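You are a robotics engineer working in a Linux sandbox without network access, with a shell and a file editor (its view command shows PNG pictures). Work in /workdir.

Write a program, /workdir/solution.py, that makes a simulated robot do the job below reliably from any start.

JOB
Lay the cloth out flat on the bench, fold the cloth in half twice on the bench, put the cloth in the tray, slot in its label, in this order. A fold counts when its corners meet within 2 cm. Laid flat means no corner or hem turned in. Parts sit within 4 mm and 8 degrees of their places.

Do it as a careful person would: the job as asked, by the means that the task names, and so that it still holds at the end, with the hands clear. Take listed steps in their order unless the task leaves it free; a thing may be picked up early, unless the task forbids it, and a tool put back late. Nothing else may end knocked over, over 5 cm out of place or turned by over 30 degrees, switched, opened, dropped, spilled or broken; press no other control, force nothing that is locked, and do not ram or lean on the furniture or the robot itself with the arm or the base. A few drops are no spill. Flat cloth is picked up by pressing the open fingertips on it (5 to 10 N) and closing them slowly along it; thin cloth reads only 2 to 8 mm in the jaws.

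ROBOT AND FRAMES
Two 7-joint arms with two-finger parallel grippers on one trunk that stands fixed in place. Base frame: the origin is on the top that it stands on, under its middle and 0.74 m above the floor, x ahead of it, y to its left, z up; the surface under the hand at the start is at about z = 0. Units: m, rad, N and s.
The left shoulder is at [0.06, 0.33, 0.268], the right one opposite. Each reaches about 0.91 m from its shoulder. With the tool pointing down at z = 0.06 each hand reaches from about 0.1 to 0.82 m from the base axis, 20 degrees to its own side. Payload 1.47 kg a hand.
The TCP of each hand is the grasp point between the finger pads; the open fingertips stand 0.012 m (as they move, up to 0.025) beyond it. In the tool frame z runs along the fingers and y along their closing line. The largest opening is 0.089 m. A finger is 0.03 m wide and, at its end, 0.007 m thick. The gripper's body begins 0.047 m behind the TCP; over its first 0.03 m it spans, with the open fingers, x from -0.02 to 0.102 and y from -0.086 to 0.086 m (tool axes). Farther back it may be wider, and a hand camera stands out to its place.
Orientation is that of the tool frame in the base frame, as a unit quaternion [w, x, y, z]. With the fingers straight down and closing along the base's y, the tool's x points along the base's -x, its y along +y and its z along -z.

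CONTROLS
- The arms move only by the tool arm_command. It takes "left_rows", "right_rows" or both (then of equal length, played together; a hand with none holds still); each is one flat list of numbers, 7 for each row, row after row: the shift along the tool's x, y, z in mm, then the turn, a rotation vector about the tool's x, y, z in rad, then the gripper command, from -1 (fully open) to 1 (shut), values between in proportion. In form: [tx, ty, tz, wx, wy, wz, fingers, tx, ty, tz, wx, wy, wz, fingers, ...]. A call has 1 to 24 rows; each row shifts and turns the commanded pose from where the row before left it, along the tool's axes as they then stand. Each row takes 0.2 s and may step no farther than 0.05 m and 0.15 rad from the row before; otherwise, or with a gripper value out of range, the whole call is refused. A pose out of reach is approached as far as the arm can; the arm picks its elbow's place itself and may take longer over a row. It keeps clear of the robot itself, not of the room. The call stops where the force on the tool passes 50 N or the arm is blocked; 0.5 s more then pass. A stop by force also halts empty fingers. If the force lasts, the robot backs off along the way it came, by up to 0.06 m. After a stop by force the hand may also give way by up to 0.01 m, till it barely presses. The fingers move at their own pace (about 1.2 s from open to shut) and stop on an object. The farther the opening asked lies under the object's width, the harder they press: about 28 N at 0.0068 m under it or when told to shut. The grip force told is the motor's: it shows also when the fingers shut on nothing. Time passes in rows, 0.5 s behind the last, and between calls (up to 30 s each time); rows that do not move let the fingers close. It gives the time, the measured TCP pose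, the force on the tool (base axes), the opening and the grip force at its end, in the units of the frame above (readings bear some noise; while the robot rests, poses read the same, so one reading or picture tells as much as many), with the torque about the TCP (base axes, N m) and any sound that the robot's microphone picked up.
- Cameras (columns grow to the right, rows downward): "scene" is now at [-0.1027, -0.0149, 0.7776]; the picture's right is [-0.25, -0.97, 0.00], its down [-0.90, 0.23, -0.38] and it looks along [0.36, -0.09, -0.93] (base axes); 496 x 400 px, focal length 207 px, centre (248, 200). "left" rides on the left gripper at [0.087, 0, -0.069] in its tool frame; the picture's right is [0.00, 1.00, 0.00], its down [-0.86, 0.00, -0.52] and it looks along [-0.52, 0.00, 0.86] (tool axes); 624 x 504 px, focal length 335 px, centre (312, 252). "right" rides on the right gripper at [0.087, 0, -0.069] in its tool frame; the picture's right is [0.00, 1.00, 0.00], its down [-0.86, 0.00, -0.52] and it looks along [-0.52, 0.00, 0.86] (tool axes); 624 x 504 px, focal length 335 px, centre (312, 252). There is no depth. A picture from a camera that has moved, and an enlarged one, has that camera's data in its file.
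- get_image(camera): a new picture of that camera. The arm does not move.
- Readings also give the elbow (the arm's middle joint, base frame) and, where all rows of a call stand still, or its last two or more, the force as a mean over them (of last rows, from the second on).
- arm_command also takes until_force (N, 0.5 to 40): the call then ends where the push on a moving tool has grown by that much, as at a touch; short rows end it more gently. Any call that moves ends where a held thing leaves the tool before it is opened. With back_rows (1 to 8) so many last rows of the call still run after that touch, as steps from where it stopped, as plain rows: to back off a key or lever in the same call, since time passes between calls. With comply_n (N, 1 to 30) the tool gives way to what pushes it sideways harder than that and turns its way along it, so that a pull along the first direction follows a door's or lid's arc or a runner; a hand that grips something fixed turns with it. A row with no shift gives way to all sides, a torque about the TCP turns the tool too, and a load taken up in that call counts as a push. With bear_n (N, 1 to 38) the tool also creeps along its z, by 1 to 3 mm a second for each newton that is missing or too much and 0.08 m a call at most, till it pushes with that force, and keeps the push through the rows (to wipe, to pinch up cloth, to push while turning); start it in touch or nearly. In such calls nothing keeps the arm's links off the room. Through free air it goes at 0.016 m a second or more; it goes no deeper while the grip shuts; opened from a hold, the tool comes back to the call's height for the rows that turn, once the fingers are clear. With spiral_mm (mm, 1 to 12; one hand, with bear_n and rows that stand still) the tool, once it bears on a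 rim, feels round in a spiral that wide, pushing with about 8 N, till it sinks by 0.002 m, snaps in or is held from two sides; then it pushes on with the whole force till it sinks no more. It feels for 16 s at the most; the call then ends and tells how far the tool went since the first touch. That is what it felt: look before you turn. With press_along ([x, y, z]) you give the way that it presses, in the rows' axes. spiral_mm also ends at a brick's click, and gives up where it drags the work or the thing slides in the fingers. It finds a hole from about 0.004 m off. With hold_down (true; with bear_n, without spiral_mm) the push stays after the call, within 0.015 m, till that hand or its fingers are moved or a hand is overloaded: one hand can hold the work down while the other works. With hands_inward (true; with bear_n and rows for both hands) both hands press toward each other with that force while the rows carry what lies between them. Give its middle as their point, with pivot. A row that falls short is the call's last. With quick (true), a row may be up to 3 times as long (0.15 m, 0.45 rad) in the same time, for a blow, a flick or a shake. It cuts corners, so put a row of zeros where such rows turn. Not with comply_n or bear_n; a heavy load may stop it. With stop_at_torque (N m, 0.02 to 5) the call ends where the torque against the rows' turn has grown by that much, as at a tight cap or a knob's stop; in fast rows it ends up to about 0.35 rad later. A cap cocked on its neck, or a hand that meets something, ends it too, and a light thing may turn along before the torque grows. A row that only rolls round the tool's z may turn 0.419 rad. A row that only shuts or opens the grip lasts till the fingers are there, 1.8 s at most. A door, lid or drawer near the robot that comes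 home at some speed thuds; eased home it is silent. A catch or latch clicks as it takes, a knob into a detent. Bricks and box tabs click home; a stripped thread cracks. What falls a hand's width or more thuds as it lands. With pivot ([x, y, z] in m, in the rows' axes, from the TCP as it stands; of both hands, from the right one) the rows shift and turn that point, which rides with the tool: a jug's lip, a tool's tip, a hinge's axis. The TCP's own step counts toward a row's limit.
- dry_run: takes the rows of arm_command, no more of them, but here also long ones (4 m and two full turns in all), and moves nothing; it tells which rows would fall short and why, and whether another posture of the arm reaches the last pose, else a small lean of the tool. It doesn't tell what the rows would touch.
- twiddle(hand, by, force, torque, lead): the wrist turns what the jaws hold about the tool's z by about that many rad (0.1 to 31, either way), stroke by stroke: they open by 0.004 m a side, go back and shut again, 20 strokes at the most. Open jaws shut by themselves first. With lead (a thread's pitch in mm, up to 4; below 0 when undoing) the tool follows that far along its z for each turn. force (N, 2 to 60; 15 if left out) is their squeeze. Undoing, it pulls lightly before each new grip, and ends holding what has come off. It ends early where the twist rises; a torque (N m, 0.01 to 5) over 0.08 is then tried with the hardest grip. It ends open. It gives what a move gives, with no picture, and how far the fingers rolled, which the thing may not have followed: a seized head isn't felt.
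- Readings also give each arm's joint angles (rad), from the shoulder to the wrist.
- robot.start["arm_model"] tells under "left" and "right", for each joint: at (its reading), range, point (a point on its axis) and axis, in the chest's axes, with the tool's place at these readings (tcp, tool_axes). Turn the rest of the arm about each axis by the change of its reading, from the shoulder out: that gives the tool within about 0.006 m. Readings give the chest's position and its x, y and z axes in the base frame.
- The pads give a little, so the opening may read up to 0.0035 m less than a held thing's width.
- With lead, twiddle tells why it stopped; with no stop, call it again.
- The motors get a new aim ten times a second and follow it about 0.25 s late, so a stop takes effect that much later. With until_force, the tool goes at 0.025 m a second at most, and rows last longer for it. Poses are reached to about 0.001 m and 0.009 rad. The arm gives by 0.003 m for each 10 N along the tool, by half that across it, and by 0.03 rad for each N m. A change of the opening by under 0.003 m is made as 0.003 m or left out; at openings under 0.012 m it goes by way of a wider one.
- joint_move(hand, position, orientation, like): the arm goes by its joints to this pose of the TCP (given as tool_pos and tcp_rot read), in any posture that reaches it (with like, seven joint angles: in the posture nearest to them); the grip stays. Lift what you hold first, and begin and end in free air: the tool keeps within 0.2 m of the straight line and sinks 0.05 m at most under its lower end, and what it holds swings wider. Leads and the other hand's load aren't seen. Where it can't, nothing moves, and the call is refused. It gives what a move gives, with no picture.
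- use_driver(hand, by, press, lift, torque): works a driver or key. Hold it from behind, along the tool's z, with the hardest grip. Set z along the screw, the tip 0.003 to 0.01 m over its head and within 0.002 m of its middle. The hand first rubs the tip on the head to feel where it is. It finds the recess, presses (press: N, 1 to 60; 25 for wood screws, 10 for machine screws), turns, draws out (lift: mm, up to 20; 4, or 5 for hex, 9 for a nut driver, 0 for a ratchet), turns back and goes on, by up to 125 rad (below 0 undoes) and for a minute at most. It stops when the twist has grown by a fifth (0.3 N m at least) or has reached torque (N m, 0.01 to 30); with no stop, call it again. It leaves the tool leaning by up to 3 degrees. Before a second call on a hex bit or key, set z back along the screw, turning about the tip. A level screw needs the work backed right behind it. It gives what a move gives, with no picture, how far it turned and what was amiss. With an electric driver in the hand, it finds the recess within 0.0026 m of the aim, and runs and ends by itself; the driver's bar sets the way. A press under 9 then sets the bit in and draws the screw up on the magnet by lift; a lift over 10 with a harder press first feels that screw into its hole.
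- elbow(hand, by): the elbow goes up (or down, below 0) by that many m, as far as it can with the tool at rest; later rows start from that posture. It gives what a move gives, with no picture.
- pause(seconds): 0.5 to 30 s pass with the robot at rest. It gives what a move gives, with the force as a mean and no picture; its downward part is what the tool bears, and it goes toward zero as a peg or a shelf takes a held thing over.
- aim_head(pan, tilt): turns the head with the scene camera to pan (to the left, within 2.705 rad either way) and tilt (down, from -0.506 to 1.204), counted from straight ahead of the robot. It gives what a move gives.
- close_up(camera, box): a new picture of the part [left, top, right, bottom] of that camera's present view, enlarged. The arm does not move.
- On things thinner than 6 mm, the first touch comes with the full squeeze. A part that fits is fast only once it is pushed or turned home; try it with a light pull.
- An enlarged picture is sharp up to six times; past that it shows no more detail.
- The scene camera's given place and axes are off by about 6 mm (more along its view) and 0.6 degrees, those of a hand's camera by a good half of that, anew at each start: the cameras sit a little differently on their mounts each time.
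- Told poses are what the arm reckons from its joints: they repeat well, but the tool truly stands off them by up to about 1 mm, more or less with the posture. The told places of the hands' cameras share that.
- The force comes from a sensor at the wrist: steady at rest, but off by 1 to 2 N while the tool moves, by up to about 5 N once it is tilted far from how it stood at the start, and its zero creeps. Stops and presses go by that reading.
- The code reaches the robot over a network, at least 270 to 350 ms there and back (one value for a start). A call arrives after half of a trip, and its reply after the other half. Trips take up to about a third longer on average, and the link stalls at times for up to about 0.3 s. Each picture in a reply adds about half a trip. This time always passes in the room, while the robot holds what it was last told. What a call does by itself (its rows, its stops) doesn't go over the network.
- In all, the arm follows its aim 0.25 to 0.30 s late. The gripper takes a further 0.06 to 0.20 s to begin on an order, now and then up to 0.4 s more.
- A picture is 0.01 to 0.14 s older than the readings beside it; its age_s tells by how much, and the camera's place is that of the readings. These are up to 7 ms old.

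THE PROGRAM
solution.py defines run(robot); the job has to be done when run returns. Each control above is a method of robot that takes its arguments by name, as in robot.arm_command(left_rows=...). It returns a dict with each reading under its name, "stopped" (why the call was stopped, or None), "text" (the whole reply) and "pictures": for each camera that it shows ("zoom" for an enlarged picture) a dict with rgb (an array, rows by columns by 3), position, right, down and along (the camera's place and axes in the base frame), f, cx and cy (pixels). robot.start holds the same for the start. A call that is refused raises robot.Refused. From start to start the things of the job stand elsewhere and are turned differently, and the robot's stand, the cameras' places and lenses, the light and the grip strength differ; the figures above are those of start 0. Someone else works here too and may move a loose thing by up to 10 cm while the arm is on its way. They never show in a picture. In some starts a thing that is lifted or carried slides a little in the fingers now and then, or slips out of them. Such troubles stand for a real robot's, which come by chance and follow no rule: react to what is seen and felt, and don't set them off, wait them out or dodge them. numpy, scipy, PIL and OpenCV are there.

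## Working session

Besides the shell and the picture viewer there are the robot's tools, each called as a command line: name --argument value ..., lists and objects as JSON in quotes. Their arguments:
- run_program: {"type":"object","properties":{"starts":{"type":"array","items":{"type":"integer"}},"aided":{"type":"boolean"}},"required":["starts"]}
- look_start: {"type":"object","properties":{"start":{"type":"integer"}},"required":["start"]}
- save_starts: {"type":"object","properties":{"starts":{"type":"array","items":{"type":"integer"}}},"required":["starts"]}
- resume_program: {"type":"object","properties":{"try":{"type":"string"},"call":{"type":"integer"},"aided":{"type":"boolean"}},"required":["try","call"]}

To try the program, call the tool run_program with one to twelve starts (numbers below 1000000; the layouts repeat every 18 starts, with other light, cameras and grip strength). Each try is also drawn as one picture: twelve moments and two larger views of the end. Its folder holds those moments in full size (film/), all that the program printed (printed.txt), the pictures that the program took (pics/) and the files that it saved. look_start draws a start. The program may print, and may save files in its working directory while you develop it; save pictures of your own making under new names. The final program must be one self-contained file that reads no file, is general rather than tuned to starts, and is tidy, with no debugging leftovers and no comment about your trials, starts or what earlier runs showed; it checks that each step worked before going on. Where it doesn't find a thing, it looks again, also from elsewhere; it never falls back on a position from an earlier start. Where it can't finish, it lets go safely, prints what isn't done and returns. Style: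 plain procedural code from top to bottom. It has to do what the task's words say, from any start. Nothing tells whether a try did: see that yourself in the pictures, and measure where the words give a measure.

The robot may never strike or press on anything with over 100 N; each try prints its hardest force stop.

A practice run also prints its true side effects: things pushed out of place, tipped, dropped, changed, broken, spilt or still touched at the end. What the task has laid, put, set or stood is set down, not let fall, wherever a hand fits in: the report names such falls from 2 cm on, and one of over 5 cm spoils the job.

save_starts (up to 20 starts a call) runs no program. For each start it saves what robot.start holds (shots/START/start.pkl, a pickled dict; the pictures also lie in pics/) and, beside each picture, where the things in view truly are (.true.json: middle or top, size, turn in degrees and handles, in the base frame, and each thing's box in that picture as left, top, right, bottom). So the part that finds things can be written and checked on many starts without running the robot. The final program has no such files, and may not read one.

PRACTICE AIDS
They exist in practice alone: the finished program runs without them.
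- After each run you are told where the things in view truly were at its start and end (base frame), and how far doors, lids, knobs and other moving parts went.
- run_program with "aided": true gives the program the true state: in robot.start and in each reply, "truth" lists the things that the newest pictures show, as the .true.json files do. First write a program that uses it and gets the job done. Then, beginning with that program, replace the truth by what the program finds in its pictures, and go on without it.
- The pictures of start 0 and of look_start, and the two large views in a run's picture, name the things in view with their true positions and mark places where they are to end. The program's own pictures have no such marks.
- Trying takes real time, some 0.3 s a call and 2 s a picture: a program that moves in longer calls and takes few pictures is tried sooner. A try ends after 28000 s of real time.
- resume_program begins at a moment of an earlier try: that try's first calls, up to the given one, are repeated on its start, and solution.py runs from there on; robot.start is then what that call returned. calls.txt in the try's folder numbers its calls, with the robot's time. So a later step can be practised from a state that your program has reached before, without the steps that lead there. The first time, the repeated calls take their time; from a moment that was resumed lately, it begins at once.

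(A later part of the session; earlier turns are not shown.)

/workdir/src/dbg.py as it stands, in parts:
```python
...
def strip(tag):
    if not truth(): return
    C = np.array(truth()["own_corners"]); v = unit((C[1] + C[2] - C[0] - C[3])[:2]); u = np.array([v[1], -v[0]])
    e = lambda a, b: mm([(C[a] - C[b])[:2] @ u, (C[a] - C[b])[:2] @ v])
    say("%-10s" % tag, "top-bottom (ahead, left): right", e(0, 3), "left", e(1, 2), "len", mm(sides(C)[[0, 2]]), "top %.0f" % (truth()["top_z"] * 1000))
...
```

```bash
cd /workdir; cat > dev/hist.py <<'EOF'
import glob,re,numpy as np,collections
R=collections.OrderedDict()
for d in sorted(glob.glob('runs/*_start*')):
    n=int(d.split('/')[1].split('_')[0])
    if n<150: continue
    try: t=open(d+'/printed.txt').read(); s=open(d+'/solution.py').read()
    except: continue
    m=re.findall(r'^(\S+)\s+top-bottom \(ahead, left\): right \[(-?\d+), (-?\d+)\] left \[(-?\d+), (-?\d+)\]',t,re.M)
    if not m: continue
    line=[l.strip() for l in s.split('\n') if 'middle, ahead = middle' in l]
    par=[l.strip() for l in s.split('\n') if l.startswith('PAR')]
    for x in m: R.setdefault((n,x[0],str(line),str(par)[:160]),[]).append(list(map(int,x[1:])))
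for k,v in R.items(): print(k[0],k[1],len(v),np.mean(v,0).round(0),np.std(v,0).round(0),k[2][30:170],k[3])
EOF
python3 dev/hist.py | cut -c1-330 | tail -60; grep -n "def drag" -A22 src/a_base.py
```

```text
150 turned 1 [  2.   3.  -9. -13.] [0. 0. 0. 0.]  ['PAR=dict(SL=-0.0005, SR=0.0025)']
151 turned 1 [ 6. -9. -6. -2.] [0. 0. 0. 0.]  ['PAR=dict(SL=-0.0005, SR=0.0025)']
164 strip 12 [ 3. -5. -6. -4.] [1. 2. 1. 2.]  []
171 strip 4 [  6.  -4. -10.  -2.] [1. 1. 2. 1.] ort + T("F1U", 0.004)) * u + T("F1V", 0.0) * v, ahead - T("F1A", 1.7)'] ['PAR=dict()']
174 strip 1 [  7.   1. -12.  -1.] [0. 0. 0. 0.] ort + T("F1U", 0.004)) * u + T("F1V", 0.0) * v, ahead - T("F1A", 1.7)'] ['PAR=dict(SEE=1)']
175 strip 4 [ 5. -8. -4. -4.] [1. 0. 1. 1.] ort + T("F1U", 0.005)) * u + T("F1V", -0.005) * v, ahead - T("F1A", 0.0)'] ['PAR=dict()']
180 strip 4 [ 9. -8. -2. -2.] [1. 1. 0. 1.] ort + T("F1U", 0.005)) * u + T("F1V", -0.004) * v, ahead - T("F1A", 0.0)'] ['PAR=dict(F1U=0.002,PICS=1)']
181 strip 3 [ 8. -4. -9. -1.] [0. 1. 0. 1.] ort + T("F1U", 0.005)) * u + T("F1V", -0.004) * v, ahead - T("F1A", 0.0)'] ['PAR=dict(F1U=0.005,F1V=-0.001)']
184 strip 1 [ 7. -3. -9. -2.] [0. 0. 0. 0.] ort + T("F1U", 0.005)) * u + T("F1V", -0.004) * v, ahead - T("F1A", 0.0)'] ['PAR=dict(PRE=1,SL=-0.004)']
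185 strip 1 [11. -8. -1. -3.] [0. 0. 0. 0.] ort + T("F1U", 0.005)) * u + T("F1V", -0.004) * v, ahead - T("F1A", 0.0)'] ['PAR=dict(PRE=1,SL=-0.004)']
186 strip 1 [ 8. -7. -2. -1.] [0. 0. 0. 0.] ort + T("F1U", 0.005)) * u + T("F1V", -0.004) * v, ahead - T("F1A", 0.0)'] ['PAR=dict(PRE=1,SL=-0.004)']
187 strip 5 [ 7. -2. -9. -2.] [1. 2. 1. 1.] ort + T("F1U", 0.005)) * u + T("F1V", -0.004) * v, ahead - T("F1A", 0.0)'] ['PAR=dict(F1U=0.005,F1V=-0.001,PRE=1,SL=0.001)']
188 strip 2 [ 6. -4. -8. -4.] [0. 1. 1. 1.] ort + T("F1U", 0.005)) * u + T("F1V", -0.004) * v, ahead - T("F1A", 0.0)'] ['PAR=dict(F1V=-0.002,SL=0.0,LV=[("low",dict(PATH=B+((0.0,0.036,30),))),("long",dict(PATH=B+((0.0,0.044),(-0.04,0.044)))),("lowearly",dict(PATH=((0.16,0.175),(0
189 strip 4 [  6.  -3. -11.  -0.] [0. 3. 5. 3.]  ['PAR=dict(PEEK=1)']
193 strip 5 [ 5. -7. -9. -2.] [2. 1. 2. 0.]  ['PAR=dict(LTRIES=4, CTRIES=8)']
194 strip 1 [  2.  -6. -11.  -2.] [0. 0. 0. 0.]  ['PAR=dict(V=[dict(w=0.064),dict(w=0.068,SMO=0.003),dict(w=0.060),dict(w=0.064,s=0.003),dict(w=0.068,s=-0.003),dict(w=0.064,s=-0.003),dict(w=0.068,s=0.003)])']
195 strip 5 [ 6. -5. -8. -3.] [2. 1. 1. 1.]  ['PAR=dict()']
204 strip 8 [  7.  -2. -11.   0.] [2. 3. 2. 1.]  []
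206 strip 13 [  7.  -1. -12.  -1.] [2. 2. 2. 1.]  []
207 strip 12 [  3.  -3. -12.  -2.] [2. 3. 3. 2.] ort + T("F1U", 0.005)) * u + T("F1V", -0.002) * v, ahead - T("F1A", 0) * (short < 0.05)'] []
208 strip 12 [ 3. -4. -8. -4.] [2. 3. 2. 2.] ort + T("F1U", 0.005)) * u + T("F1V", -0.002) * v, ahead - T("F1A", 0) * (short < 0.05)'] []
211 unturned 12 [  5.  -2. -11.  -1.] [1. 3. 2. 2.] ort + T("F1U", 0.005)) * u + T("F1V", -0.002) * v, ahead - T("F1A", 0) * (short < 0.05)'] []
211 strip 12 [  5.  -1. -12.  -2.] [1. 4. 2. 2.] ort + T("F1U", 0.005)) * u + T("F1V", -0.002) * v, ahead - T("F1A", 0) * (short < 0.05)'] []
212 strip 12 [ 2. -5. -9. -3.] [2. 2. 1. 1.] ort + 0.003) * u, ahead - 2.5 * (short < 0.05)'] ['PAR=dict(CTRIES=6, V=[dict(F=26,TILT=3.5),dict(F=26,TILT=3.5,LAT=-0.012),dict(F=14,TILT=1.0)])']
213 strip 12 [ 4. -6. -7. -3.] [1. 2. 1. 1.] ort + 0.003) * u + T('F1V', 0.0) * axes(ahead)[1], ahead - 2.5 * (short < 0.05)"] []
219:def drag(hand, stops, step=0.018):
220-    """Press on the cloth and slide it through stops of (point, degrees turned in all)."""
221-    place, turn = pose(hand)
222-    paths = route([{hand: (place, turn)}] * 3 + [
223-        {hand: (at(point, place[2]), Rotation.from_euler("z", angle, degrees=True).as_matrix() @ turn)}
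224-        for point, angle in stops], step, 0.1)
225-    if play(paths, bear_n=4):
226-        raise Trouble("the %s hand was stopped as it slid the cloth" % hand)
```

```bash
cd /workdir; for n in 204 206 207 208 211 212; do for d in runs/${n}_start*; do echo "$(basename $d) $(grep -hE '^(strip)' $d/printed.txt | head -1 | sed -E 's/.*right (\[[^]]*\]) left (\[[^]]*\]).*/\1 \2/') R $(grep -hE '^ridge' $d/printed.txt | sed -E 's/ridge (\[[^]]*\]).*/\1/' | tr -d ' \n') P $(grep -hE '^packet ' $d/printed.txt | head -1| sed -E 's/packet +al (\[[^]]*\]) lat (\[[^]]*\]).*MAX ([0-9]+).*/\1 \2 \3/') S $(awk '/^in tray /{exit} /^scoop/{print}' $d/printed.txt | sed -E 's/scoop (\{.*\} w )?([0-9.]+).*/\2/' | tr '\n' ' ') T $(grep -hE '^in tray ' $d/printed.txt | head -1| sed -E 's/in tray +al (\[[^]]*\]) lat (\[[^]]*\]).*MAX ([0-9]+).*/\1 \2 \3/')"; done; done | sed 's/, /,/g' > dev/tab.txt; cat dev/tab.txt
```

```text
204_start111 [4,1] [-10,0] R [4,3] P [4,2,-3,-3] [3,-6,7,-3] 14 S 3.2  T [-4,20,-9,-8] [5,-2,3,-5] 29
204_start79 [6,-3] [-14,1] R [4,7][4,4] P [4,1,-4,-1] [-1,-1,9,-6] 15 S 2.6  T [0,6,-5,-2] [4,-11,8,-1] 22
204_start80 [9,-5] [-9,0] R [4,4] P [5,0,-5,0] [1,-2,7,-6] 14 S 1.5 1.5 0.9 1.2  T [-7,26,-10,-9] [10,-3,-2,-6] 44
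204_start81 [7,-4] [-10,2] R [4,7][4,7][4,4] P [3,1,-4,0] [-2,-2,7,-3] 12 S 8.0  T [11,9,-12,-7] [8,-7,4,-5] 24
204_start82 [6,2] [-13,1] R [4,6][4,3] P [2,0,-1,-2] [-3,-3,11,-6] 17 S 3.5  T [1,0,1,-2] [-1,-5,10,-4] 15
204_start83 [5,0] [-12,-2] R [3,6][9,7][4,3] P [6,1,-7,0] [1,-4,7,-5] 14 S 3.2  T [4,9,-10,-3] [2,0,5,-6] 20
204_start84 [9,-4] [-10,0] R [3,6][4,4] P [0,5,-2,-3] [-5,1,10,-7] 17 S 6.5  T [-9,32,-9,-13] [-5,6,8,-8] 47
204_start85 [8,-5] [-10,1] R [4,4] P [2,0,-3,0] [5,-5,3,-3] 10 S 4.4  T [-4,26,-10,-11] [11,-8,0,-2] 39
206_start112 [9,-1] [-11,-1] R [3,3] P [7,4,-15,4] [1,1,6,-8] 24 S 1.9  T [5,15,-21,0] [1,5,3,-10] 36
206_start113 [4,-1] [-10,0] R [3,6] P [4,3,-5,-2] [-2,1,6,-5] 12 S 4.4  T [7,10,-11,-5] [4,1,2,-7] 21
206_start114 [6,-1] [-13,0] R [6,10][9,7][5,4] P [4,0,-4,0] [-5,-2,8,0] 15 S 3.2  T [2,4,-5,-1] [0,-10,7,3] 18
206_start115 [8,-3] [-15,0] R [3,3] P [13,-4,-10,0] [13,-4,-6,-2] 30 S 4.0  T [6,-1,-6,1] [8,-7,2,-2] 17
206_start116 [10,-2] [-11,-1] R [4,3] P [7,-3,-8,4] [4,-4,7,-6] 18 S 2.0  T [4,14,-16,-1] [2,5,3,-10] 30
206_start117 [9,-1] [-9,1] R [3,8][10,5][8,5][10,3][9,3][8,3][8,4][10,3][3,6] P [7,1,-11,2] [-1,0,6,-5] 19 S 3.7  T [5,13,-17,-2] [0,4,2,-7] 30
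206_start118 [7,-2] [-9,-1] R [3,8][4,3] P [14,-3,-9,-2] [6,-4,5,-8] 23 S 3.3  T [12,11,-17,-7] [8,6,1,-15] 30
206_start119 [6,-5] [-12,0] R [3,3] P [9,-4,-11,5] [1,-6,8,-2] 21 S 4.5  T [0,3,-5,1] [-3,-2,10,-5] 17
206_start120 [6,3] [-13,-1] R [5,4] P [10,-1,-7,-1] [7,-6,2,-4] 18 S 2.0  T [5,1,-5,-2] [2,-6,6,-2] 13
206_start121 [4,2] [-9,-1] R [4,6] P [7,-1,-5,-1] [2,-5,7,-4] 13 S 2.3  T [5,7,-8,-5] [2,-4,5,-4] 18
206_start122 [4,2] [-13,-1] R [3,2] P [3,2,-3,-2] [-1,-2,9,-6] 15 S 1.9  T [2,12,-11,-4] [-2,4,6,-8] 23
206_start123 [6,-4] [-12,1] R [3,3] P [14,-3,-22,11] [15,-2,-23,10] 52 S 2.0  T [11,13,-28,5] [12,6,-23,4] 52
207_start124 [4,4] [-14,0] R [9,3][3,3] P [8,-3,-6,1] [0,-6,7,-2] 16 S 2.4  T [4,0,-3,-1] [3,-12,7,1] 19
207_start125 [2,-9] [-9,-4] R [3,3] P [5,-2,-8,6] [-1,-6,6,1] 14 S 3.6  T [4,9,-15,1] [-1,-1,3,-2] 25
207_start126 [4,-1] [-13,0] R [3,4] P [4,-3,-1,0] [2,-9,8,-1] 17 S 6.7  T [4,3,-4,-3] [2,-6,7,-3] 15
207_start127 [0,-2] [-9,-4] R [4,3] P [3,0,-5,2] [0,-6,4,1] 11 S 8.4  T [6,4,-9,-1] [6,-7,1,0] 16
207_start128 [4,-1] [-16,1] R [3,9][3,5] P [6,-1,-5,0] [1,-6,8,-2] 14 S 3.2  T [3,-1,-1,0] [1,-8,8,0] 16
207_start130 [1,-3] [-13,-2] R [3,4] P [1,6,-5,-1] [-3,0,8,-5] 14 S 2.9  T [2,13,-13,-2] [-3,4,5,-7] 26
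207_start131 [-1,-1] [-11,-3] R [4,10][3,7] P [1,3,-1,-2] [-7,0,12,-5] 19 S 7.7  T [2,9,-8,-4] [-3,0,9,-5] 19
207_start132 [6,-3] [-14,0] R [4,3] P [4,-1,-6,2] [0,-5,6,-1] 12 S 4.3  T [3,11,-11,-2] [-1,0,4,-4] 22
207_start133 [4,-3] [-14,0] R [3,4] P [3,0,-4,1] [1,-5,7,-3] 13 S 6.8  T [-2,11,-6,-3] [4,-8,5,-1] 21
207_start134 [4,-6] [-7,-2] R [4,4] P [6,0,-7,1] [6,-6,1,-1] 14 S 2.0  T [3,0,-4,1] [2,-7,6,-2] 13
207_start135 [5,-6] [-10,-3] R [3,9][4,4] P [2,2,-4,-1] [-3,-3,8,-3] 12 S 0.0 3.5  T [-5,13,-4,-3] [-1,-2,6,-3] 19
207_start136 [3,-3] [-8,-4] R [3,4] P [1,4,-5,0] [-3,0,7,-3] 12 S 3.5  T [-3,10,-6,-2] [-2,0,5,-3] 18
208_start137 [0,1] [-9,-5] R [3,7] P [5,3,-7,-1] [-2,-6,8,0] 17 S 8.3  T [-15,50,-16,-19] [4,-13,7,3] 72
208_start138 [3,1] [-11,-6] R [4,4] P [3,0,-5,1] [-2,-5,8,-1] 14 S 7.7  T [-6,13,-2,-4] [1,-5,8,-4] 20
208_start139 [2,-6] [-8,-5] R [3,7] P [1,3,-5,0] [0,-1,3,-2] 9 S 9.6 8.4  T [8,5,-9,-3] [2,0,1,-4] 17
208_start140 [2,-6] [-10,-4] R [4,5] P [2,3,-5,0] [-4,-1,6,-1] 13 S 4.3  T [-12,14,-3,0] [1,-3,2,-1] 26
208_start141 [6,-6] [-6,-3] R [5,3] P [3,1,-6,2] [-3,0,7,-4] 14 S 7.2  T [23,-17,-15,8] [-3,-5,9,-1] 40
208_start142 [1,1] [-9,-7] R [4,3] P  S  T 
208_start143 [5,-4] [-6,0] R [5,9][4,3] P [1,2,-2,-1] [-1,-2,8,-5] 13 S 6.1  T [7,-2,-2,-3] [3,-6,9,-5] 15
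208_start144 [4,-1] [-6,-5] R [4,3] P [4,1,-6,0] [-2,-1,6,-3] 13 S 4.7  T [-10,10,-2,2] [-1,-4,3,1] 20
208_start145 [4,-7] [-10,-2] R [5,7] P [2,1,-4,1] [-2,-1,7,-4] 12 S 5.5  T [-3,6,-4,1] [6,-4,4,-6] 14
208_start146 [2,-4] [-8,-9] R [10,3][3,6] P [1,11,-9,-3] [-2,1,4,-3] 19 S 5.5  T [10,2,-12,0] [2,-1,2,-2] 22
208_start148 [2,-6] [-6,-5] R [4,3] P [4,1,-5,0] [1,-2,4,-3] 9 S 7.9  T [-10,41,-17,-14] [7,-2,-7,1] 60
208_start149 [3,-5] [-7,-3] R [4,4] P [4,1,-5,0] [-2,0,7,-4] 13 S 5.9  T [24,-26,-4,5] [1,-7,8,-2] 51
211_start150 [5,-7] [-10,-2] R [4,3] P [6,-1,-7,2] [5,-3,-1,-1] 14 S 4.1  T [2,0,-4,2] [3,-6,5,-2] 12
211_start151 [5,2] [-13,1] R [4,9][6,8][4,4] P [6,2,-3,-5] [4,-8,9,-4] 17 S 3.6  T [6,13,-10,-10] [11,-13,5,-3] 30
211_start152 [5,-7] [-10,-2] R [4,3] P [3,0,-5,2] [-1,-2,5,-2] 10 S 2.1  T [3,8,-9,-1] [2,1,0,-3] 17
211_start153 [4,1] [-9,-2] R [3,3] P [5,1,-6,0] [1,-4,4,0] 11 S 2.3  T [-2,29,-16,-11] [1,8,-3,-5] 47
211_start154 [6,-5] [-12,-2] R [3,8][4,3] P [4,0,-5,1] [-1,-3,7,-3] 12 S 0.3 3.7  T [0,5,-3,-1] [2,-7,6,0] 15
211_start155 [4,1] [-15,-2] R [9,3][9,5][3,5] P [4,-1,-5,2] [0,-5,7,-2] 13 S 3.2  T [1,-3,0,1] [3,-11,7,1] 18
211_start156 [4,4] [-11,-4] R [4,7] P [5,3,-6,-2] [-4,3,10,-9] 19 S 2.0  T [5,13,-14,-4] [-4,8,6,-11] 27
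211_start157 [3,0] [-13,-3] R [4,3] P [2,3,-4,-2] [1,-5,3,1] 10 S 6.5  T [-4,14,-5,-6] [2,-5,1,1] 20
211_start158 [6,4] [-15,2] R [3,3] P [7,1,-5,-2] [7,-8,5,-4] 17 S 2.0  T [3,2,-2,-2] [2,-9,10,-3] 18
211_start159 [6,-3] [-10,1] R [4,3] P [4,-3,-4,3] [1,-4,9,-6] 16 S 3.6  T [1,-1,-2,2] [4,-8,7,-2] 15
211_start160 [5,-2] [-11,-6] R [4,4] P [3,2,-6,2] [-3,-2,7,-2] 13 S 3.9  T [1,-1,-2,1] [0,-6,7,0] 13
211_start161 [5,-4] [-9,-1] R [3,4] P [4,0,-6,1] [-2,0,9,-7] 17 S 2.1  T [0,1,-1,0] [-2,-3,11,-6] 17
212_start162 [2,-7] [-9,-3] R [3,4] P [3,1,-6,1] [-1,-1,7,-4] 13 S 7.3  T [1,18,-14,-5] [5,-5,3,-4] 32
212_start163 [5,-9] [-9,-2] R [9,8][10,6][4,9][7,3] P [2,5,-7,0] [-3,1,6,-3] 13 S 4.3  T [2,9,-9,-3] [0,1,5,-5] 18
212_start164 [5,-6] [-7,-1] R [3,3] P [6,-2,-8,4] [-1,-1,8,-6] 19 S 6.1  T [-1,4,-2,0] [-2,-2,10,-7] 17
212_start166 [0,-2] [-10,-2] R [3,3] P [5,-1,-6,2] [-2,-4,6,0] 13 S 7.6  T [1,0,-2,0] [-1,-8,7,1] 15
212_start167 [0,-3] [-11,-7] R [3,5] P [8,0,-11,3] [1,-5,4,0] 20 S 2.4  T [5,8,-15,2] [0,1,1,-1] 23
212_start168 [1,-3] [-9,-4] R [4,4] P [4,2,-6,0] [0,-3,5,-1] 12 S 4.1  T [2,4,-5,0] [5,-20,9,5] 30
212_start169 [0,-2] [-12,-3] R [3,5] P [4,0,-5,1] [-2,-5,7,0] 13 S 1.9  T [-2,17,-10,-6] [-4,2,6,-3] 27
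212_start170 [6,-7] [-11,-2] R [3,9][4,4] P [1,2,-4,1] [-4,0,9,-5] 15 S 7.3  T [1,13,-9,-4] [0,-2,5,-4] 23
212_start171 [1,-3] [-8,-3] R [4,4] P [5,1,-6,1] [-1,-2,6,-3] 13 S 3.6  T [3,14,-12,-5] [3,-2,1,-3] 27
212_start172 [3,-4] [-9,-3] R [5,6] P [5,1,-6,0] [-4,2,10,-8] 19 S 2.6  T [-3,4,2,-2] [-7,3,13,-10] 23
212_start173 [2,-4] [-10,-4] R [4,3] P [4,0,-4,0] [-1,-2,8,-4] 13 S 2.3  T [5,-8,0,4] [5,-23,15,4] 39
212_start174 [4,-6] [-7,-2] R [3,3] P [2,1,-6,2] [3,-3,1,-1] 8 S 3.1  T [1,2,-5,2] [2,-4,4,-2] 11
```

```bash
cd /workdir; cat > dev/opt.py <<'EOF'
import re,numpy as np,itertools
D=[];B=[]
for l in open('dev/tab.txt'):
    m=re.match(r'(\d+)_\S+ (\[.*?\]) (\[.*?\]) R.*P (\[.*?\]) (\[.*?\]) \d+ S (.*) T (\[.*?\]) (\[.*?\])',l)
    if not m: continue
    n=int(m[1]); r,le,pa,pl,ta,tl=[np.array(eval(m[i]),float) for i in (2,3,4,5,7,8)]
    off={204:(-3,3,-3,-3),206:(-4,4,-4,-2),207:(0,4,-2,-1),208:(0,0,-1,1),211:(-2,4,-4,-1),212:(0,0,0,0)}[n]
    for A,L,out in ((ta,tl,D),(pa,pl,B)):
        A=A.copy();L=L.copy(); L[0]+=off[0]; L[1]+=off[1]; A[0]+=off[2]; A[1]-=off[3]
        out.append((n,np.c_[A,L]))
R=[[(305,-50),(315,-49),(301,-53),(306,-49)],[(301,-46),(295,-32),(291,-49),(304,-44)],[(311,-53),(313,-46),(307,-58),(313,-55)],[(309,-54),(316,-54),(304,-55),(310,-52)],[(312,-57),(305,-35),(308,-68),(318,-59)],[(303,-54),(310,-45),(303,-57),(305,-56)],[(308,-53),(316,-49),(304,-55),(312,-53)],[(304,-49),(313,-36),(299,-54),(306,-53)],[(303,-50),(317,-44),(293,-51),(306,-48)],[(308,-60),(306,-52),(302,-70),(312,-61)],[(312,-49),(320,-43),(310,-54),(314,-50)],[(320,341),(309,356),(310,335),(332,336)]]
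for r in R:
    r=np.array(r,float); D.append((214,np.c_[r[:,1],-r[:,0]]))
def ev(S,u0,v,rot,s):
    X=np.array(S).copy()
    X[:,0,1]+=u0+v; X[:,1,1]+=u0-v; X[:,0,0]+=v; X[:,1,0]-=v
    X[:,1:3,1]+=rot; X[:,1:3,0]+=s
    m=np.linalg.norm(X[:,:,None]-X[:,None],axis=3).max((1,2))
    return (1/(1+np.exp((m-20)/1.5))).mean(),(m<20).mean(),np.median(m)
for name,S in (('tray',[x for n,x in D if n in (204,206,207,211,214)]),('214',[x for n,x in D if n==214]),('bench',[x for n,x in B])):
    print(name,len(S),'now',np.round(ev(S,0,0,0,0),2), 'mean',np.round(np.median([x-x.mean(0) for x in S],0).T,1).tolist())
    res=sorted(((ev(S,*p),p) for p in itertools.product(range(0,13,2),range(-4,9,2),range(-10,5,2),range(-8,5,2))),reverse=True)
    for e,p in res[:5]: print('  ',p,np.round(e,2))
    for p in ((4,0,-2,0),(6,0,-2,-2),(6,4,-2,0),(8,4,-2,0),(6,2,-2,-2),(6,4,0,0),(6,0,0,0),(8,4,0,0)): print('  try',p,np.round(ev(S,*p),2))
EOF
python3 dev/opt.py
```

```text
tray 56 now [ 0.52  0.52 18.68] mean [[-0.5, 10.1, -5.9, -1.5], [-0.4, -1.6, 5.0, -3.5]]
   (4, 4, 2, 0) [ 0.6   0.64 17.75]
   (4, 4, 2, 2) [ 0.6   0.64 17.79]
   (6, 4, 2, 0) [ 0.59  0.62 17.48]
   (4, 2, 0, 0) [ 0.59  0.59 17.25]
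   (6, 2, 0, -2) [ 0.59  0.59 16.99]
  try (4, 0, -2, 0) [ 0.54  0.54 18.23]
  try (6, 0, -2, -2) [ 0.55  0.59 18.18]
  try (6, 4, -2, 0) [ 0.53  0.59 19.17]
  try (8, 4, -2, 0) [ 0.51  0.57 19.36]
  try (6, 2, -2, -2) [ 0.58  0.59 17.09]
  try (6, 4, 0, 0) [ 0.58  0.61 17.49]
  try (6, 0, 0, 0) [ 0.54  0.55 18.8 ]
  try (8, 4, 0, 0) [ 0.55  0.61 17.8 ]
214 12 now [ 0.64  0.67 16.17] mean [[-0.8, 7.5, -5.0, -1.1], [1.1, -5.4, 5.8, -1.6]]
   (8, 2, 0, -2) [ 0.77  0.83 15.5 ]
   (8, 2, 0, -4) [ 0.77  0.83 15.9 ]
   (8, 2, 0, 0) [ 0.76  0.83 15.22]
   (10, 2, 0, -4) [ 0.76  0.83 16.61]
   (10, 2, 0, -2) [ 0.76  0.83 16.31]
  try (4, 0, -2, 0) [ 0.7   0.67 14.86]
  try (6, 0, -2, -2) [ 0.73  0.83 14.58]
  try (6, 4, -2, 0) [ 0.58  0.67 18.61]
  try (8, 4, -2, 0) [ 0.57  0.67 18.61]
  try (6, 2, -2, -2) [ 0.73  0.75 15.5 ]
  try (6, 4, 0, 0) [ 0.68  0.75 16.75]
  try (6, 0, 0, 0) [ 0.71  0.83 15.08]
  try (8, 4, 0, 0) [ 0.68  0.75 16.88]
bench 67 now [ 0.89  0.96 13.04] mean [[2.2, 1.5, -5.0, 0.5], [-2.0, -1.0, 6.5, -3.2]]
   (2, 0, -6, 4) [ 0.95  0.96 10.44]
   (0, 0, -6, 4) [ 0.95  0.96 11.18]
   (0, 0, -4, 4) [ 0.95  0.96 11.31]
   (2, 0, -4, 4) [ 0.94  0.96 11.05]
   (2, 0, -4, 2) [ 0.94  0.96 11.05]
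  try (4, 0, -2, 0) [ 0.92  0.96 12.04]
  try (6, 0, -2, -2) [ 0.88  0.91 13.04]
  try (6, 4, -2, 0) [ 0.81  0.82 15.03]
  try (8, 4, -2, 0) [ 0.77  0.79 16.55]
  try (6, 2, -2, -2) [ 0.86  0.88 13.89]
  try (6, 4, 0, 0) [ 0.82  0.87 15.3 ]
  try (6, 0, 0, 0) [ 0.88  0.91 13.04]
  try (8, 4, 0, 0) [ 0.78  0.82 16.49]
```

```bash
cd /workdir/src; ls -lt --time-style=+%H:%M t_*.py | head -24 | awk '{print $6,$7,$5}' | tr '\n' ';'; echo; cat t_sc.py; echo ------; cat t_pick.py | head -70; echo -----; cat t_cloth.py; cat pp.sh; cat fin.sh
```

```text
04:07 t_sc.py 1970;03:51 t_square.py 1193;03:34 t_pat.py 167;03:09 t_ridge.py 1349;02:53 t_cloth.py 110;02:20 t_s3.py 1505;01:59 t_s2.py 1484;01:53 t_s.py 1758;01:13 t_r.py 320;00:52 t_none.py 1;00:32 t_drop.py 946;00:26 t_pick.py 2062;23:02 t_land.py 1801;22:26 t_cyc.py 3624;22:06 t_begin.py 299;22:04 t_x.py 415;22:02 t_f.py 171;21:40 t_e1.py 1782;21:07 t_lab0.py 371;20:43 t_lab.py 124;19:21 t_h.py 91;18:07 t_g.py 166;17:59 t_c7.py 2936;17:44 t_q.py 219;


def xscoop(seen, ahead, floor, V):
    for depth in (V.get("D", 0.016), 0.02, 0.024):
        move(with_jaws(trailing(seen - 0.045 * axes(ahead)[0], 0.15 + floor, ahead, 0), OPEN))
        edge, ahead = fold_edge(cloth_outline(snap("left"), 0.006 + floor, 0.62 if floor else 0.52)[0])
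        u, v = axes(ahead)
        C0 = tquad()
        seen, tips = edge, edge + (0.015 - depth) * u + V.get("LAT", 0) * v
        move(*[with_jaws(trailing(tips, z + floor, ahead, V["TILT"]), 0.03) for z in (0.07, 0.05)], step=0.02)
        gripped = pinch(["left"], 0.03, V["F"], 1, at(-u, 0))
        snap("left")
        say("scoop", V, "w %.1f" % (1000 * width("left")), "slid", mm((tquad() - C0) @ u) if truth() else None, "z %.1f" % ((pose("left")[0][2] - floor) * 1000))
        if gripped:
            return tips + 0.0, ahead
        unpinch(["left"], 0.034, at(-u, 0))
    raise KeyError("the packet was not gripped")


def put_in_tray(outline):
    import os
    park_right()
    park_left()
    find_tray([state["tray"][:2]])
    facing = 90 + wrap(state["tray"][2], 90)
    u, v = axes(facing)
    seen, ahead = fold_edge(outline)
    for k in range(T("N", 2)):
        V = PAR["V"][os.urandom(1)[0] % len(PAR["V"])]
        floor = 0.014 * (k > 0)
        tips, ahead = xscoop(seen, ahead, floor, V)
        path = ((-0.17, 0.135, -10), (-0.03, 0.145, -15), (-0.015, 0.12, -15), (0.04, 0.08, -5), (0.067, 0.05, 0))
        if k: path = ((0.03, 0.14, -10), (-0.0, 0.19, -10), (-0.09, 0.19, -10), (-0.09, 0.15, -10)) + path[1:]
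        move(trailing(tips - 0.02 * axes(ahead)[0], 0.05 + floor, ahead, 0),
             *[trailing(state["tray"][:2] + forth * u + V.get("LAT", 0) * v, z, facing, tilt) for forth, z, tilt in path], step=0.012)
        set_jaws(["left"], 0.026)
        rise(["left"], 0.12, 0.012)
        park_left()
        pack("in tray", u)
        seen, ahead = state["tray"][:2] + 0.074 * u, facing


def run(robot):
    begin(robot)
    do_cloth([])
------

def run(robot):
    resume(robot)
    hand = "right"
    head = np.array([0.384, -0.259, 0.0])
    for V in PAR["V"]:
        lean, N = V.get("lean", 0), V.get("N", 3)
        turn = down(V.get("yaw", 0), lean)
        tip = np.array([-0.015 * (lean < 0), 0, 0.012])
        spot = head - turn @ tip + [V.get("dx", 0), 0, 0]
        try:
            move({hand: (spot + [0, 0, 0.03], turn, OPEN)}, {hand: (spot + [0, 0, 0.008], turn, OPEN)}, step=0.03)
            play(route([{hand: (spot - [0, 0, 0.008], turn)}], 0.003), until_force=3)
            out = ["z %.1f" % (pose(hand)[0][2] * 1000)]
            for ws in V.get("W", [[0.089, 0.086, 0.086, 0.083, 0.083, 0.080, 0.080, 0.077, 0.077, 0.077, 0.077]]):
                p = pose(hand)[0]
                ext = lambda w: np.sqrt(0.055 ** 2 - (0.035465 - (0.0889 - max(w, 0.0815)) / 2) ** 2)
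                w0 = width(hand)
                if V.get("pos"): st = play({hand: [(p - (ext(w) - ext(w0)) * turn[:, 2] * V["pos"], turn, w) for w in ws]})
                else: st = play({hand: [(p, turn, w) for w in ws]}, bear_n=N, press_along=(turn.T @ [0, 0, -1]).tolist())
                n = state["now"]; out.append("| w %.1f f %.1f z %.1f N %.1f %s" % (width(hand) * 1000, n[hand + "_finger_force"], pose(hand)[0][2] * 1000, n[hand + "_wrist_force"][2], "ST" if st else ""))
            st = play(route([{hand: (pose(hand)[0] + [0, 0, 0.04], turn)}], 0.006))
            say({k: v for k, v in V.items() if k != "W"}, *out, "=> w %.1f f %.1f" % (width(hand) * 1000, state["now"][hand + "_finger_force"]), "HOLDS" if holds(hand) else "")
            if holds(hand):
                snap(hand); c = truth("label card"); say("    ", c and (mm(c["centre"] - pose(hand)[0]), c["tilt"]))
                play(route([{hand: (pose(hand)[0] - [0, 0, 0.036], turn)}], 0.006))
                set_jaws([hand], OPEN); rise([hand], 0.1); snap(hand); c = truth("label card")
                head = at(np.array(c["centre"][:2]) + [-0.011, 0], 0); say("    now", c)
        except (Trouble, robot.Refused) as t: say(V, t)
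-----


def run(robot):
    begin(robot)
    print({k: v for k, v in PAR.items() if k != "GRIPS"})
    do_cloth([])
#!/bin/bash
# pp.sh main.py 'PARAMS'
echo "$2" > /tmp/par.py; /workdir/src/mk.sh /tmp/par.py $1
#!/bin/bash
cd /workdir/src; cat a_base.py b_see.py c_find.py d_cloth.py e_label.py f_main.py | grep -v '#DBG' > ../solution.py
python3 -m pyflakes ../solution.py 2>/dev/null; wc ../solution.py
```

```bash
cd /workdir/src; cat a_base.py | sed -n 1,260p
```

```text
"""Lay a cloth flat, fold it twice, put it in the tray and slot in the tray's label."""
import cv2
import numpy as np
from scipy import ndimage
from scipy.optimize import least_squares
from scipy.spatial import ConvexHull
from scipy.spatial.transform import Rotation

STEPS = ["lay the cloth flat", "fold it once", "fold it twice", "put it in the tray", "slot in the label"]
BOTH = ("left", "right")
SIDE = {"left": 1.0, "right": -1.0}
OPEN = 0.089            # widest opening of the jaws
CLOTH = 0.28            # length of the cloth's sides
CARD = 0.08             # length of the label's top edge
CARD_TOP = 0.061        # height of that edge while the label is in its stand
BORDER = (0.0377, 0.0118)   # half the length and height inside the border that is printed on the label's head
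FOOT = 0.0375           # from the middle of the label's head to the end of its foot
RIM = 0.039             # height of the tray's walls
HOLDER = {"back": 0.0648, "end": 0.0598, "floor": 0.039}    # heights of the parts of the label's slot
ROOM = 1.05             # nothing of the job lies farther than this from the robot
TIPS = 0.026            # height of the TCP over the surface that the fingertips touch
CORNER = np.array([-0.0144, 0.0, 0.0143])   # the fingertips' back corners in the tool frame, at the label's width
LEAN = 28               # lean of the hand at which these corners are its lowest points
PROPPED = 0.0072        # jaws that stay wider than this are propped open by a loop of cloth
ONE_FOLD = 0.0026       # jaws that shut closer than this hold only the outer layer of the packet
LANDING = 65            # heading along which the cloth is laid down after its second fold

# The hand's camera, and edges of the open finger (two ends in mm, points on it), in the tool frame.
CAMERA_PLACE = np.array([0.0866, 0.0, -0.0691])
CAMERA_AXES = np.array([[0.0, 1.0, 0.0], [-0.8559, 0.0, -0.5171], [-0.5171, 0.0, 0.8559]]).T
FINGER_EDGES = (((15, 46.6, 9.9), (15, 50.6, 9.9), 5), ((15, 51.6, 8), (15, 51.6, -4), 12),
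                ((9, 44.4, 10.5), (-8, 44.4, 10.5), 14), ((-15, 44.4, 4.5), (-15, 44.4, -17.5), 18))

# Shapes as boxes (along, across, heights): the tray with its label holder, and the label's stand.
TRAY = (((-0.112, 0.112), (-0.112, 0.112), (0.009, 0.039)), ((-0.112, -0.1045), (-0.037, 0.037), (0.039, 0.063)))
STAND = (((-0.010, 0.010), (-0.037, 0.037), (0.009, 0.023)),)

state = {}              # the robot, its newest readings, and what has been found so far


class Trouble(Exception):
    """A step has failed in a way that the step itself cannot mend."""


# ---------------------------------------------------------------- geometry

def unit(v):
    return np.asarray(v, float) / np.linalg.norm(v)


def heading(v):
    return float(np.degrees(np.arctan2(v[1], v[0])))


def axes(angle):
    """The level direction at this heading, and the one to its left."""
    c, s = np.cos(np.radians(angle)), np.sin(np.radians(angle))
    return np.array([c, s]), np.array([-s, c])


def wrap(angle, period=360.0):
    return (angle + period / 2) % period - period / 2


def at(point, z):
    return np.array([point[0], point[1], z], float)


def down(side, lean=0.0, roll=0.0):
    """Fingers down, camera towards heading `side`, wrist leaning `lean` degrees towards the camera."""
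    turn = Rotation.from_euler("ZYX", [side, lean, roll], degrees=True).as_matrix()
    return turn @ np.diag([1.0, -1.0, -1.0])


# ---------------------------------------------------------------- the arms

def call(control, **args):
    reply = getattr(state["robot"], control)(**args)
    state["now"].update(reply)
    return reply


def pose(hand):
    w, x, y, z = state["now"][hand + "_tcp_rot"]
    return np.array(state["now"][hand + "_tool_pos"], float), Rotation.from_quat([x, y, z, w]).as_matrix()


def width(hand):
    return state["now"][hand + "_grip_width"]


def holds(hand):
    return state["now"][hand + "_finger_force"] > 0.8 and width(hand) > 0.0007


def play(paths, **options):
    """Run lists of (place, turn, opening), one for each hand. Gives why it stopped, or None."""
    rows = {}
    for hand, path in paths.items():
        place, turn = pose(hand)
        rows[hand] = []
        for p, r, opening in path:
            rows[hand].append([*(turn.T @ (p - place) * 1000), *Rotation.from_matrix(turn.T @ r).as_rotvec(),
                               np.clip(1 - 2 * opening / OPEN, -1, 1)])
            place, turn = p, r
        state["opening"][hand] = path[-1][2]
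    for first in range(0, len(rows[hand]), 24):
        args = {h + "_rows": np.ravel(rows[h][first:first + 24]).tolist() for h in rows}
        stopped = call("arm_command", **args, **options)["stopped"]
        if stopped and "until_force" not in options: dbg("STOP", stopped)  #DBG
        if stopped:
            return stopped
    return None


def route(stops, step, swing=0.13):
    """Straight lines through stops, each a dict of hand: (place, turn) or (place, turn, opening)."""
    last = {hand: (*pose(hand), state["opening"][hand]) for hand in stops[0]}
    paths = {hand: [] for hand in last}
    for stop in stops:
        spin = {h: Rotation.from_matrix(last[h][1].T @ stop[h][1]).as_rotvec() for h in last}
        count = int(max(max(np.linalg.norm(stop[h][0] - last[h][0]) / step, np.linalg.norm(spin[h]) / swing)
                        for h in last)) + 1
        for hand, (place, turn, opening) in last.items():
            goal = (*stop[hand], opening)[:3]
            for share in np.arange(1, count + 1) / count:
                paths[hand].append((place + (goal[0] - place) * share,
                                    turn @ Rotation.from_rotvec(spin[hand] * share).as_matrix(), goal[2]))
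            last[hand] = goal
    return paths


def move(*stops, step=0.04):
    """Move through the stops; it is trouble if a hand is stopped or falls far short."""
    paths = route(stops, step)
    stopped = play(paths)
    for _ in range(3):
        if stopped and "left the tool" in stopped and all(holds(hand) or state["opening"][hand] > 0 for hand in paths):
            rows = [dict(zip(paths, goals)) for goals in zip(*paths.values())]
            passed = np.argmin([sum(np.linalg.norm(row[h][0] - pose(h)[0]) for h in row) for row in rows])
            stopped = play(route(rows[passed:], step))
    for hand, goal in stops[-1].items():
        if np.linalg.norm(pose(hand)[0] - goal[0]) > 0.008: dbg("short", hand, goal[0], pose(hand)[0] - goal[0])  #DBG
        if stopped or np.linalg.norm(pose(hand)[0] - goal[0]) > 0.025:
            raise Trouble("the %s hand did not get there (%s)" % (hand, stopped or "out of reach"))


def rise(hands, z, step=0.03):
    move({h: (at(pose(h)[0], max(z, pose(h)[0][2])), pose(h)[1]) for h in hands}, step=step)


def set_jaws(hands, opening):
    play({h: [(*pose(h), opening)] for h in hands})


def open_wide(hand):
    if width(hand) < OPEN - 0.001:
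        set_jaws([hand], OPEN)


def shoulder(hand):
    start = state["robot"].start
    return np.add(start["arm_model"][hand]["point"][0], start["chest position"])


def posture(hand, place, turn):
    """Joint angles for a pose with the elbow straight up, and how far they miss it."""
    start = state["robot"].start
    arm = start["arm_model"][hand]

    def miss(angles):
        spin, shift = np.eye(3), np.array(start["chest position"], float)
        for axis, point, change in zip(arm["axis"], np.array(arm["point"]), angles - arm["at"]):
            joint = Rotation.from_rotvec(unit(axis) * change).as_matrix()
            spin, shift = spin @ joint, shift + spin @ (point - joint @ point)
        error = Rotation.from_matrix(np.array(arm["tool_axes"]) @ spin.T @ turn).as_rotvec()
        return np.r_[spin @ arm["tcp"] + shift - place, 0.1 * error, 0.005 * angles[2]]

    way, sense = heading(place - shoulder(hand)), np.sign(arm["axis"][0][2])
    guess = [sense * np.radians(way), 0.2, 0, 1.8, 0, 1.0, -sense * np.radians(wrap(heading(turn[:, 0]) - way))]
    fit = least_squares(miss, guess)
    return fit.x, np.abs(fit.fun[:6]).max()


def swing_to(hand, place, turn):
    """Go by the joints, through free air, and arrive with the elbow straight up."""
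    x, y, z, w = Rotation.from_matrix(turn).as_quat().tolist()
    reply = call("joint_move", hand=hand, position=np.asarray(place, float).tolist(), orientation=[w, x, y, z],
                 like=posture(hand, place, turn)[0].tolist())
    if reply["stopped"]:
        raise Trouble("the %s arm was stopped (%s)" % (hand, reply["stopped"]))


def touch(hand, floor):
    """Lower a hand till it meets something; it is trouble if it meets nothing."""
    place, turn = pose(hand)
    if not play(route([{hand: (at(place, floor + TIPS - 0.012), turn)}], 0.003), until_force=3):
        raise Trouble("the %s hand felt nothing under it" % hand)


def twist(hand):
    """Torque about the fingers' breadth, which tells how unevenly the two fingertips bear."""
    return np.dot(state["now"][hand + "_moment"], pose(hand)[1][:, 0])


def bear_evenly(free, opening, force, tries):
    """Press, and rock the hands till all fingertips bear alike. `free` is each hand's twist in free air."""
    rock = dict.fromkeys(free, 0.0)
    for _ in range(tries):
        play({h: [(pose(h)[0], pose(h)[1] @ Rotation.from_rotvec([rock[h], 0, 0]).as_matrix(), opening)] * 3
              for h in free}, bear_n=force)
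        uneven = {hand: (twist(hand) - free[hand]) / (force * opening / 2) for hand in free}
        dbg("uneven", np.round(list(uneven.values()), 2))  #DBG
        rock = {hand: 0.009 * np.clip(share, -1, 1) * (abs(share) > 0.25) for hand, share in uneven.items()}
        if max(map(abs, uneven.values())) < 0.35:
            break


def drag(hand, stops, step=0.018):
    """Press on the cloth and slide it through stops of (point, degrees turned in all)."""
    place, turn = pose(hand)
    paths = route([{hand: (place, turn)}] * 3 + [
        {hand: (at(point, place[2]), Rotation.from_euler("z", angle, degrees=True).as_matrix() @ turn)}
        for point, angle in stops], step, 0.1)
    if play(paths, bear_n=4):
        raise Trouble("the %s hand was stopped as it slid the cloth" % hand)
```

```bash
cd /workdir; for d in runs/214_* ; do stat -c '%y %n' $d/pics/000_left.png $d/film.png | awk '{printf "%s ", substr($2,1,8)}'; echo $d; done; for n in 200 201 202 203 205 209 210; do for d in runs/${n}_*; do stat -c '%y' $d/film.png | cut -c12-19 | tr '\n' ' '; done; echo " run $n $(ls -d runs/${n}_* | wc -l) $(tail -1 $d/calls.txt)"; done; grep -n "^def corners" -A16 src/c_find.py; grep -n "^def corner(" -A16 src/c_find.py; grep -n "^def park_left" -A8 src/*.py | head -12; cat src/mk.sh; sed -n 1,36p src/dbg.py
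```

```text
00:00:00 00:00:00 runs/214_start188
00:00:00 00:00:00 runs/214_start189
00:00:00 00:00:00 runs/214_start190
00:00:00 00:00:00 runs/214_start191
00:00:00 00:00:00 runs/214_start192
00:00:00 00:00:00 runs/214_start193
00:00:00 00:00:00 runs/214_start194
00:00:00 00:00:00 runs/214_start195
00:00:00 00:00:00 runs/214_start196
00:00:00 00:00:00 runs/214_start197
00:00:00 00:00:00 runs/214_start198
00:00:00 00:00:00 runs/214_start201
00:00:00  run 200 1 87 191.1 s arm_command
00:00:00  run 201 1 94 206.2 s get_image
00:00:00  run 202 1 92 204.7 s get_image
00:00:00  run 203 1 90 201.3 s get_image
00:00:00  run 205 1 96 216.5 s get_image
00:00:00  run 209 1 96 216.8 s close_up
00:00:00  run 210 1 95 215.8 s close_up
src/c_find.py:5:def park_left():
src/c_find.py-6-    """The left hand waits over the tray, out of the right hand's way."""
src/c_find.py-7-    move({"left": (*overlook("left", state["tray"][:2] + [0.03, 0], 0.25), OPEN)})
src/c_find.py-8-
src/c_find.py-9-
src/c_find.py-10-def park_right():
src/c_find.py-11-    """The right hand waits beside the free bench, out of the left hand's way."""
src/c_find.py-12-    swing_to("right", *overlook("right", work_place() - [0.0, 0.22], 0.28))
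src/c_find.py-13-
#!/bin/bash
cd /workdir/src; cat a_base.py b_see.py c_find.py d_cloth.py e_label.py f_main.py dbg.py t_begin.py "$@" > ../solution.py


def dbg(*a):
    np.set_printoptions(precision=4, suppress=True, linewidth=200)
    with open("log.txt", "a") as f: print("[%.0f]" % state["now"]["time"], *a, file=f)
def say(*a):
    dbg(*a); print(*a)
def truth(name="cloth"):
    t = state["now"].get("truth")
    if not t: return None
    for x in (t["things"] if isinstance(t, dict) else t):
        if x["name"] == name: return x
def mm(a):
    return (np.array(a) * 1000).round().astype(int).tolist()
def dbgt(tag):
    c = truth()
    if c:
        C = np.array(c["own_corners"]); D = np.linalg.norm(C[:, None] - C[None], axis=2)
        others = [(mm(t["centre"]), t["yaw"]) for t in state["now"]["truth"] if t["name"] in ("tray", "label card") and "centre" in t]
        if others != state.get("others", others): dbg("OTHERS", state["others"], "->", others)
        state["others"] = others
        dbg("  TRUE", tag, "open %.2f top %.3f" % (c["lies_open"], c["top_z"]), mm(C), "sides", mm(sides(C)), "max %.0f" % (D.max() * 1000))
def dzoom(hand, view, point, w):
    u, v = project(view, point); h = w * 0.7
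    H, W = view["rgb"].shape[:2]
    u = np.clip(u, w / 2 + 1, W - 1 - w / 2); v = np.clip(v, h / 2 + 1, H - 1 - h / 2)
    return prepare(call("close_up", camera=hand, box=[int(u - w / 2), int(v - h / 2), int(u + w / 2), int(v + h / 2)])["pictures"]["zoom"], hand)
def dhand(tag, hands=BOTH):
    n = state["now"]
    for h in hands: dbg("  ", tag, h, n[h + "_tool_pos"], "F", n[h + "_wrist_force"], "w", n[h + "_grip_width"], "q", n[h + "_joint angles"])
def rel(tag):
    C = np.array(truth()["own_corners"]); D = np.linalg.norm(C[:, None] - C[None], axis=2)
    say("%-10s" % tag, "mean", mm(C.mean(0)), "rel", mm(C - C.mean(0)), "pairs %.0f %.0f max %.0f top %.0f" % (D[0, 3] * 1000, D[1, 2] * 1000, D.max() * 1000, truth()["top_z"] * 1000))
def dpull(tag):
    l, r = pose("left")[0], pose("right")[0]; d = unit(l - r); n = state["now"]
    dbg("   %s apart %.1f pull %.1f %.1f w %.1f %.1f z %.0f %.0f" % (tag, np.linalg.norm(l - r) * 1000, -np.dot(n["left_wrist_force"], d), np.dot(n["right_wrist_force"], d), width("left") * 1000, width("right") * 1000, l[2] * 1000, r[2] * 1000))
```

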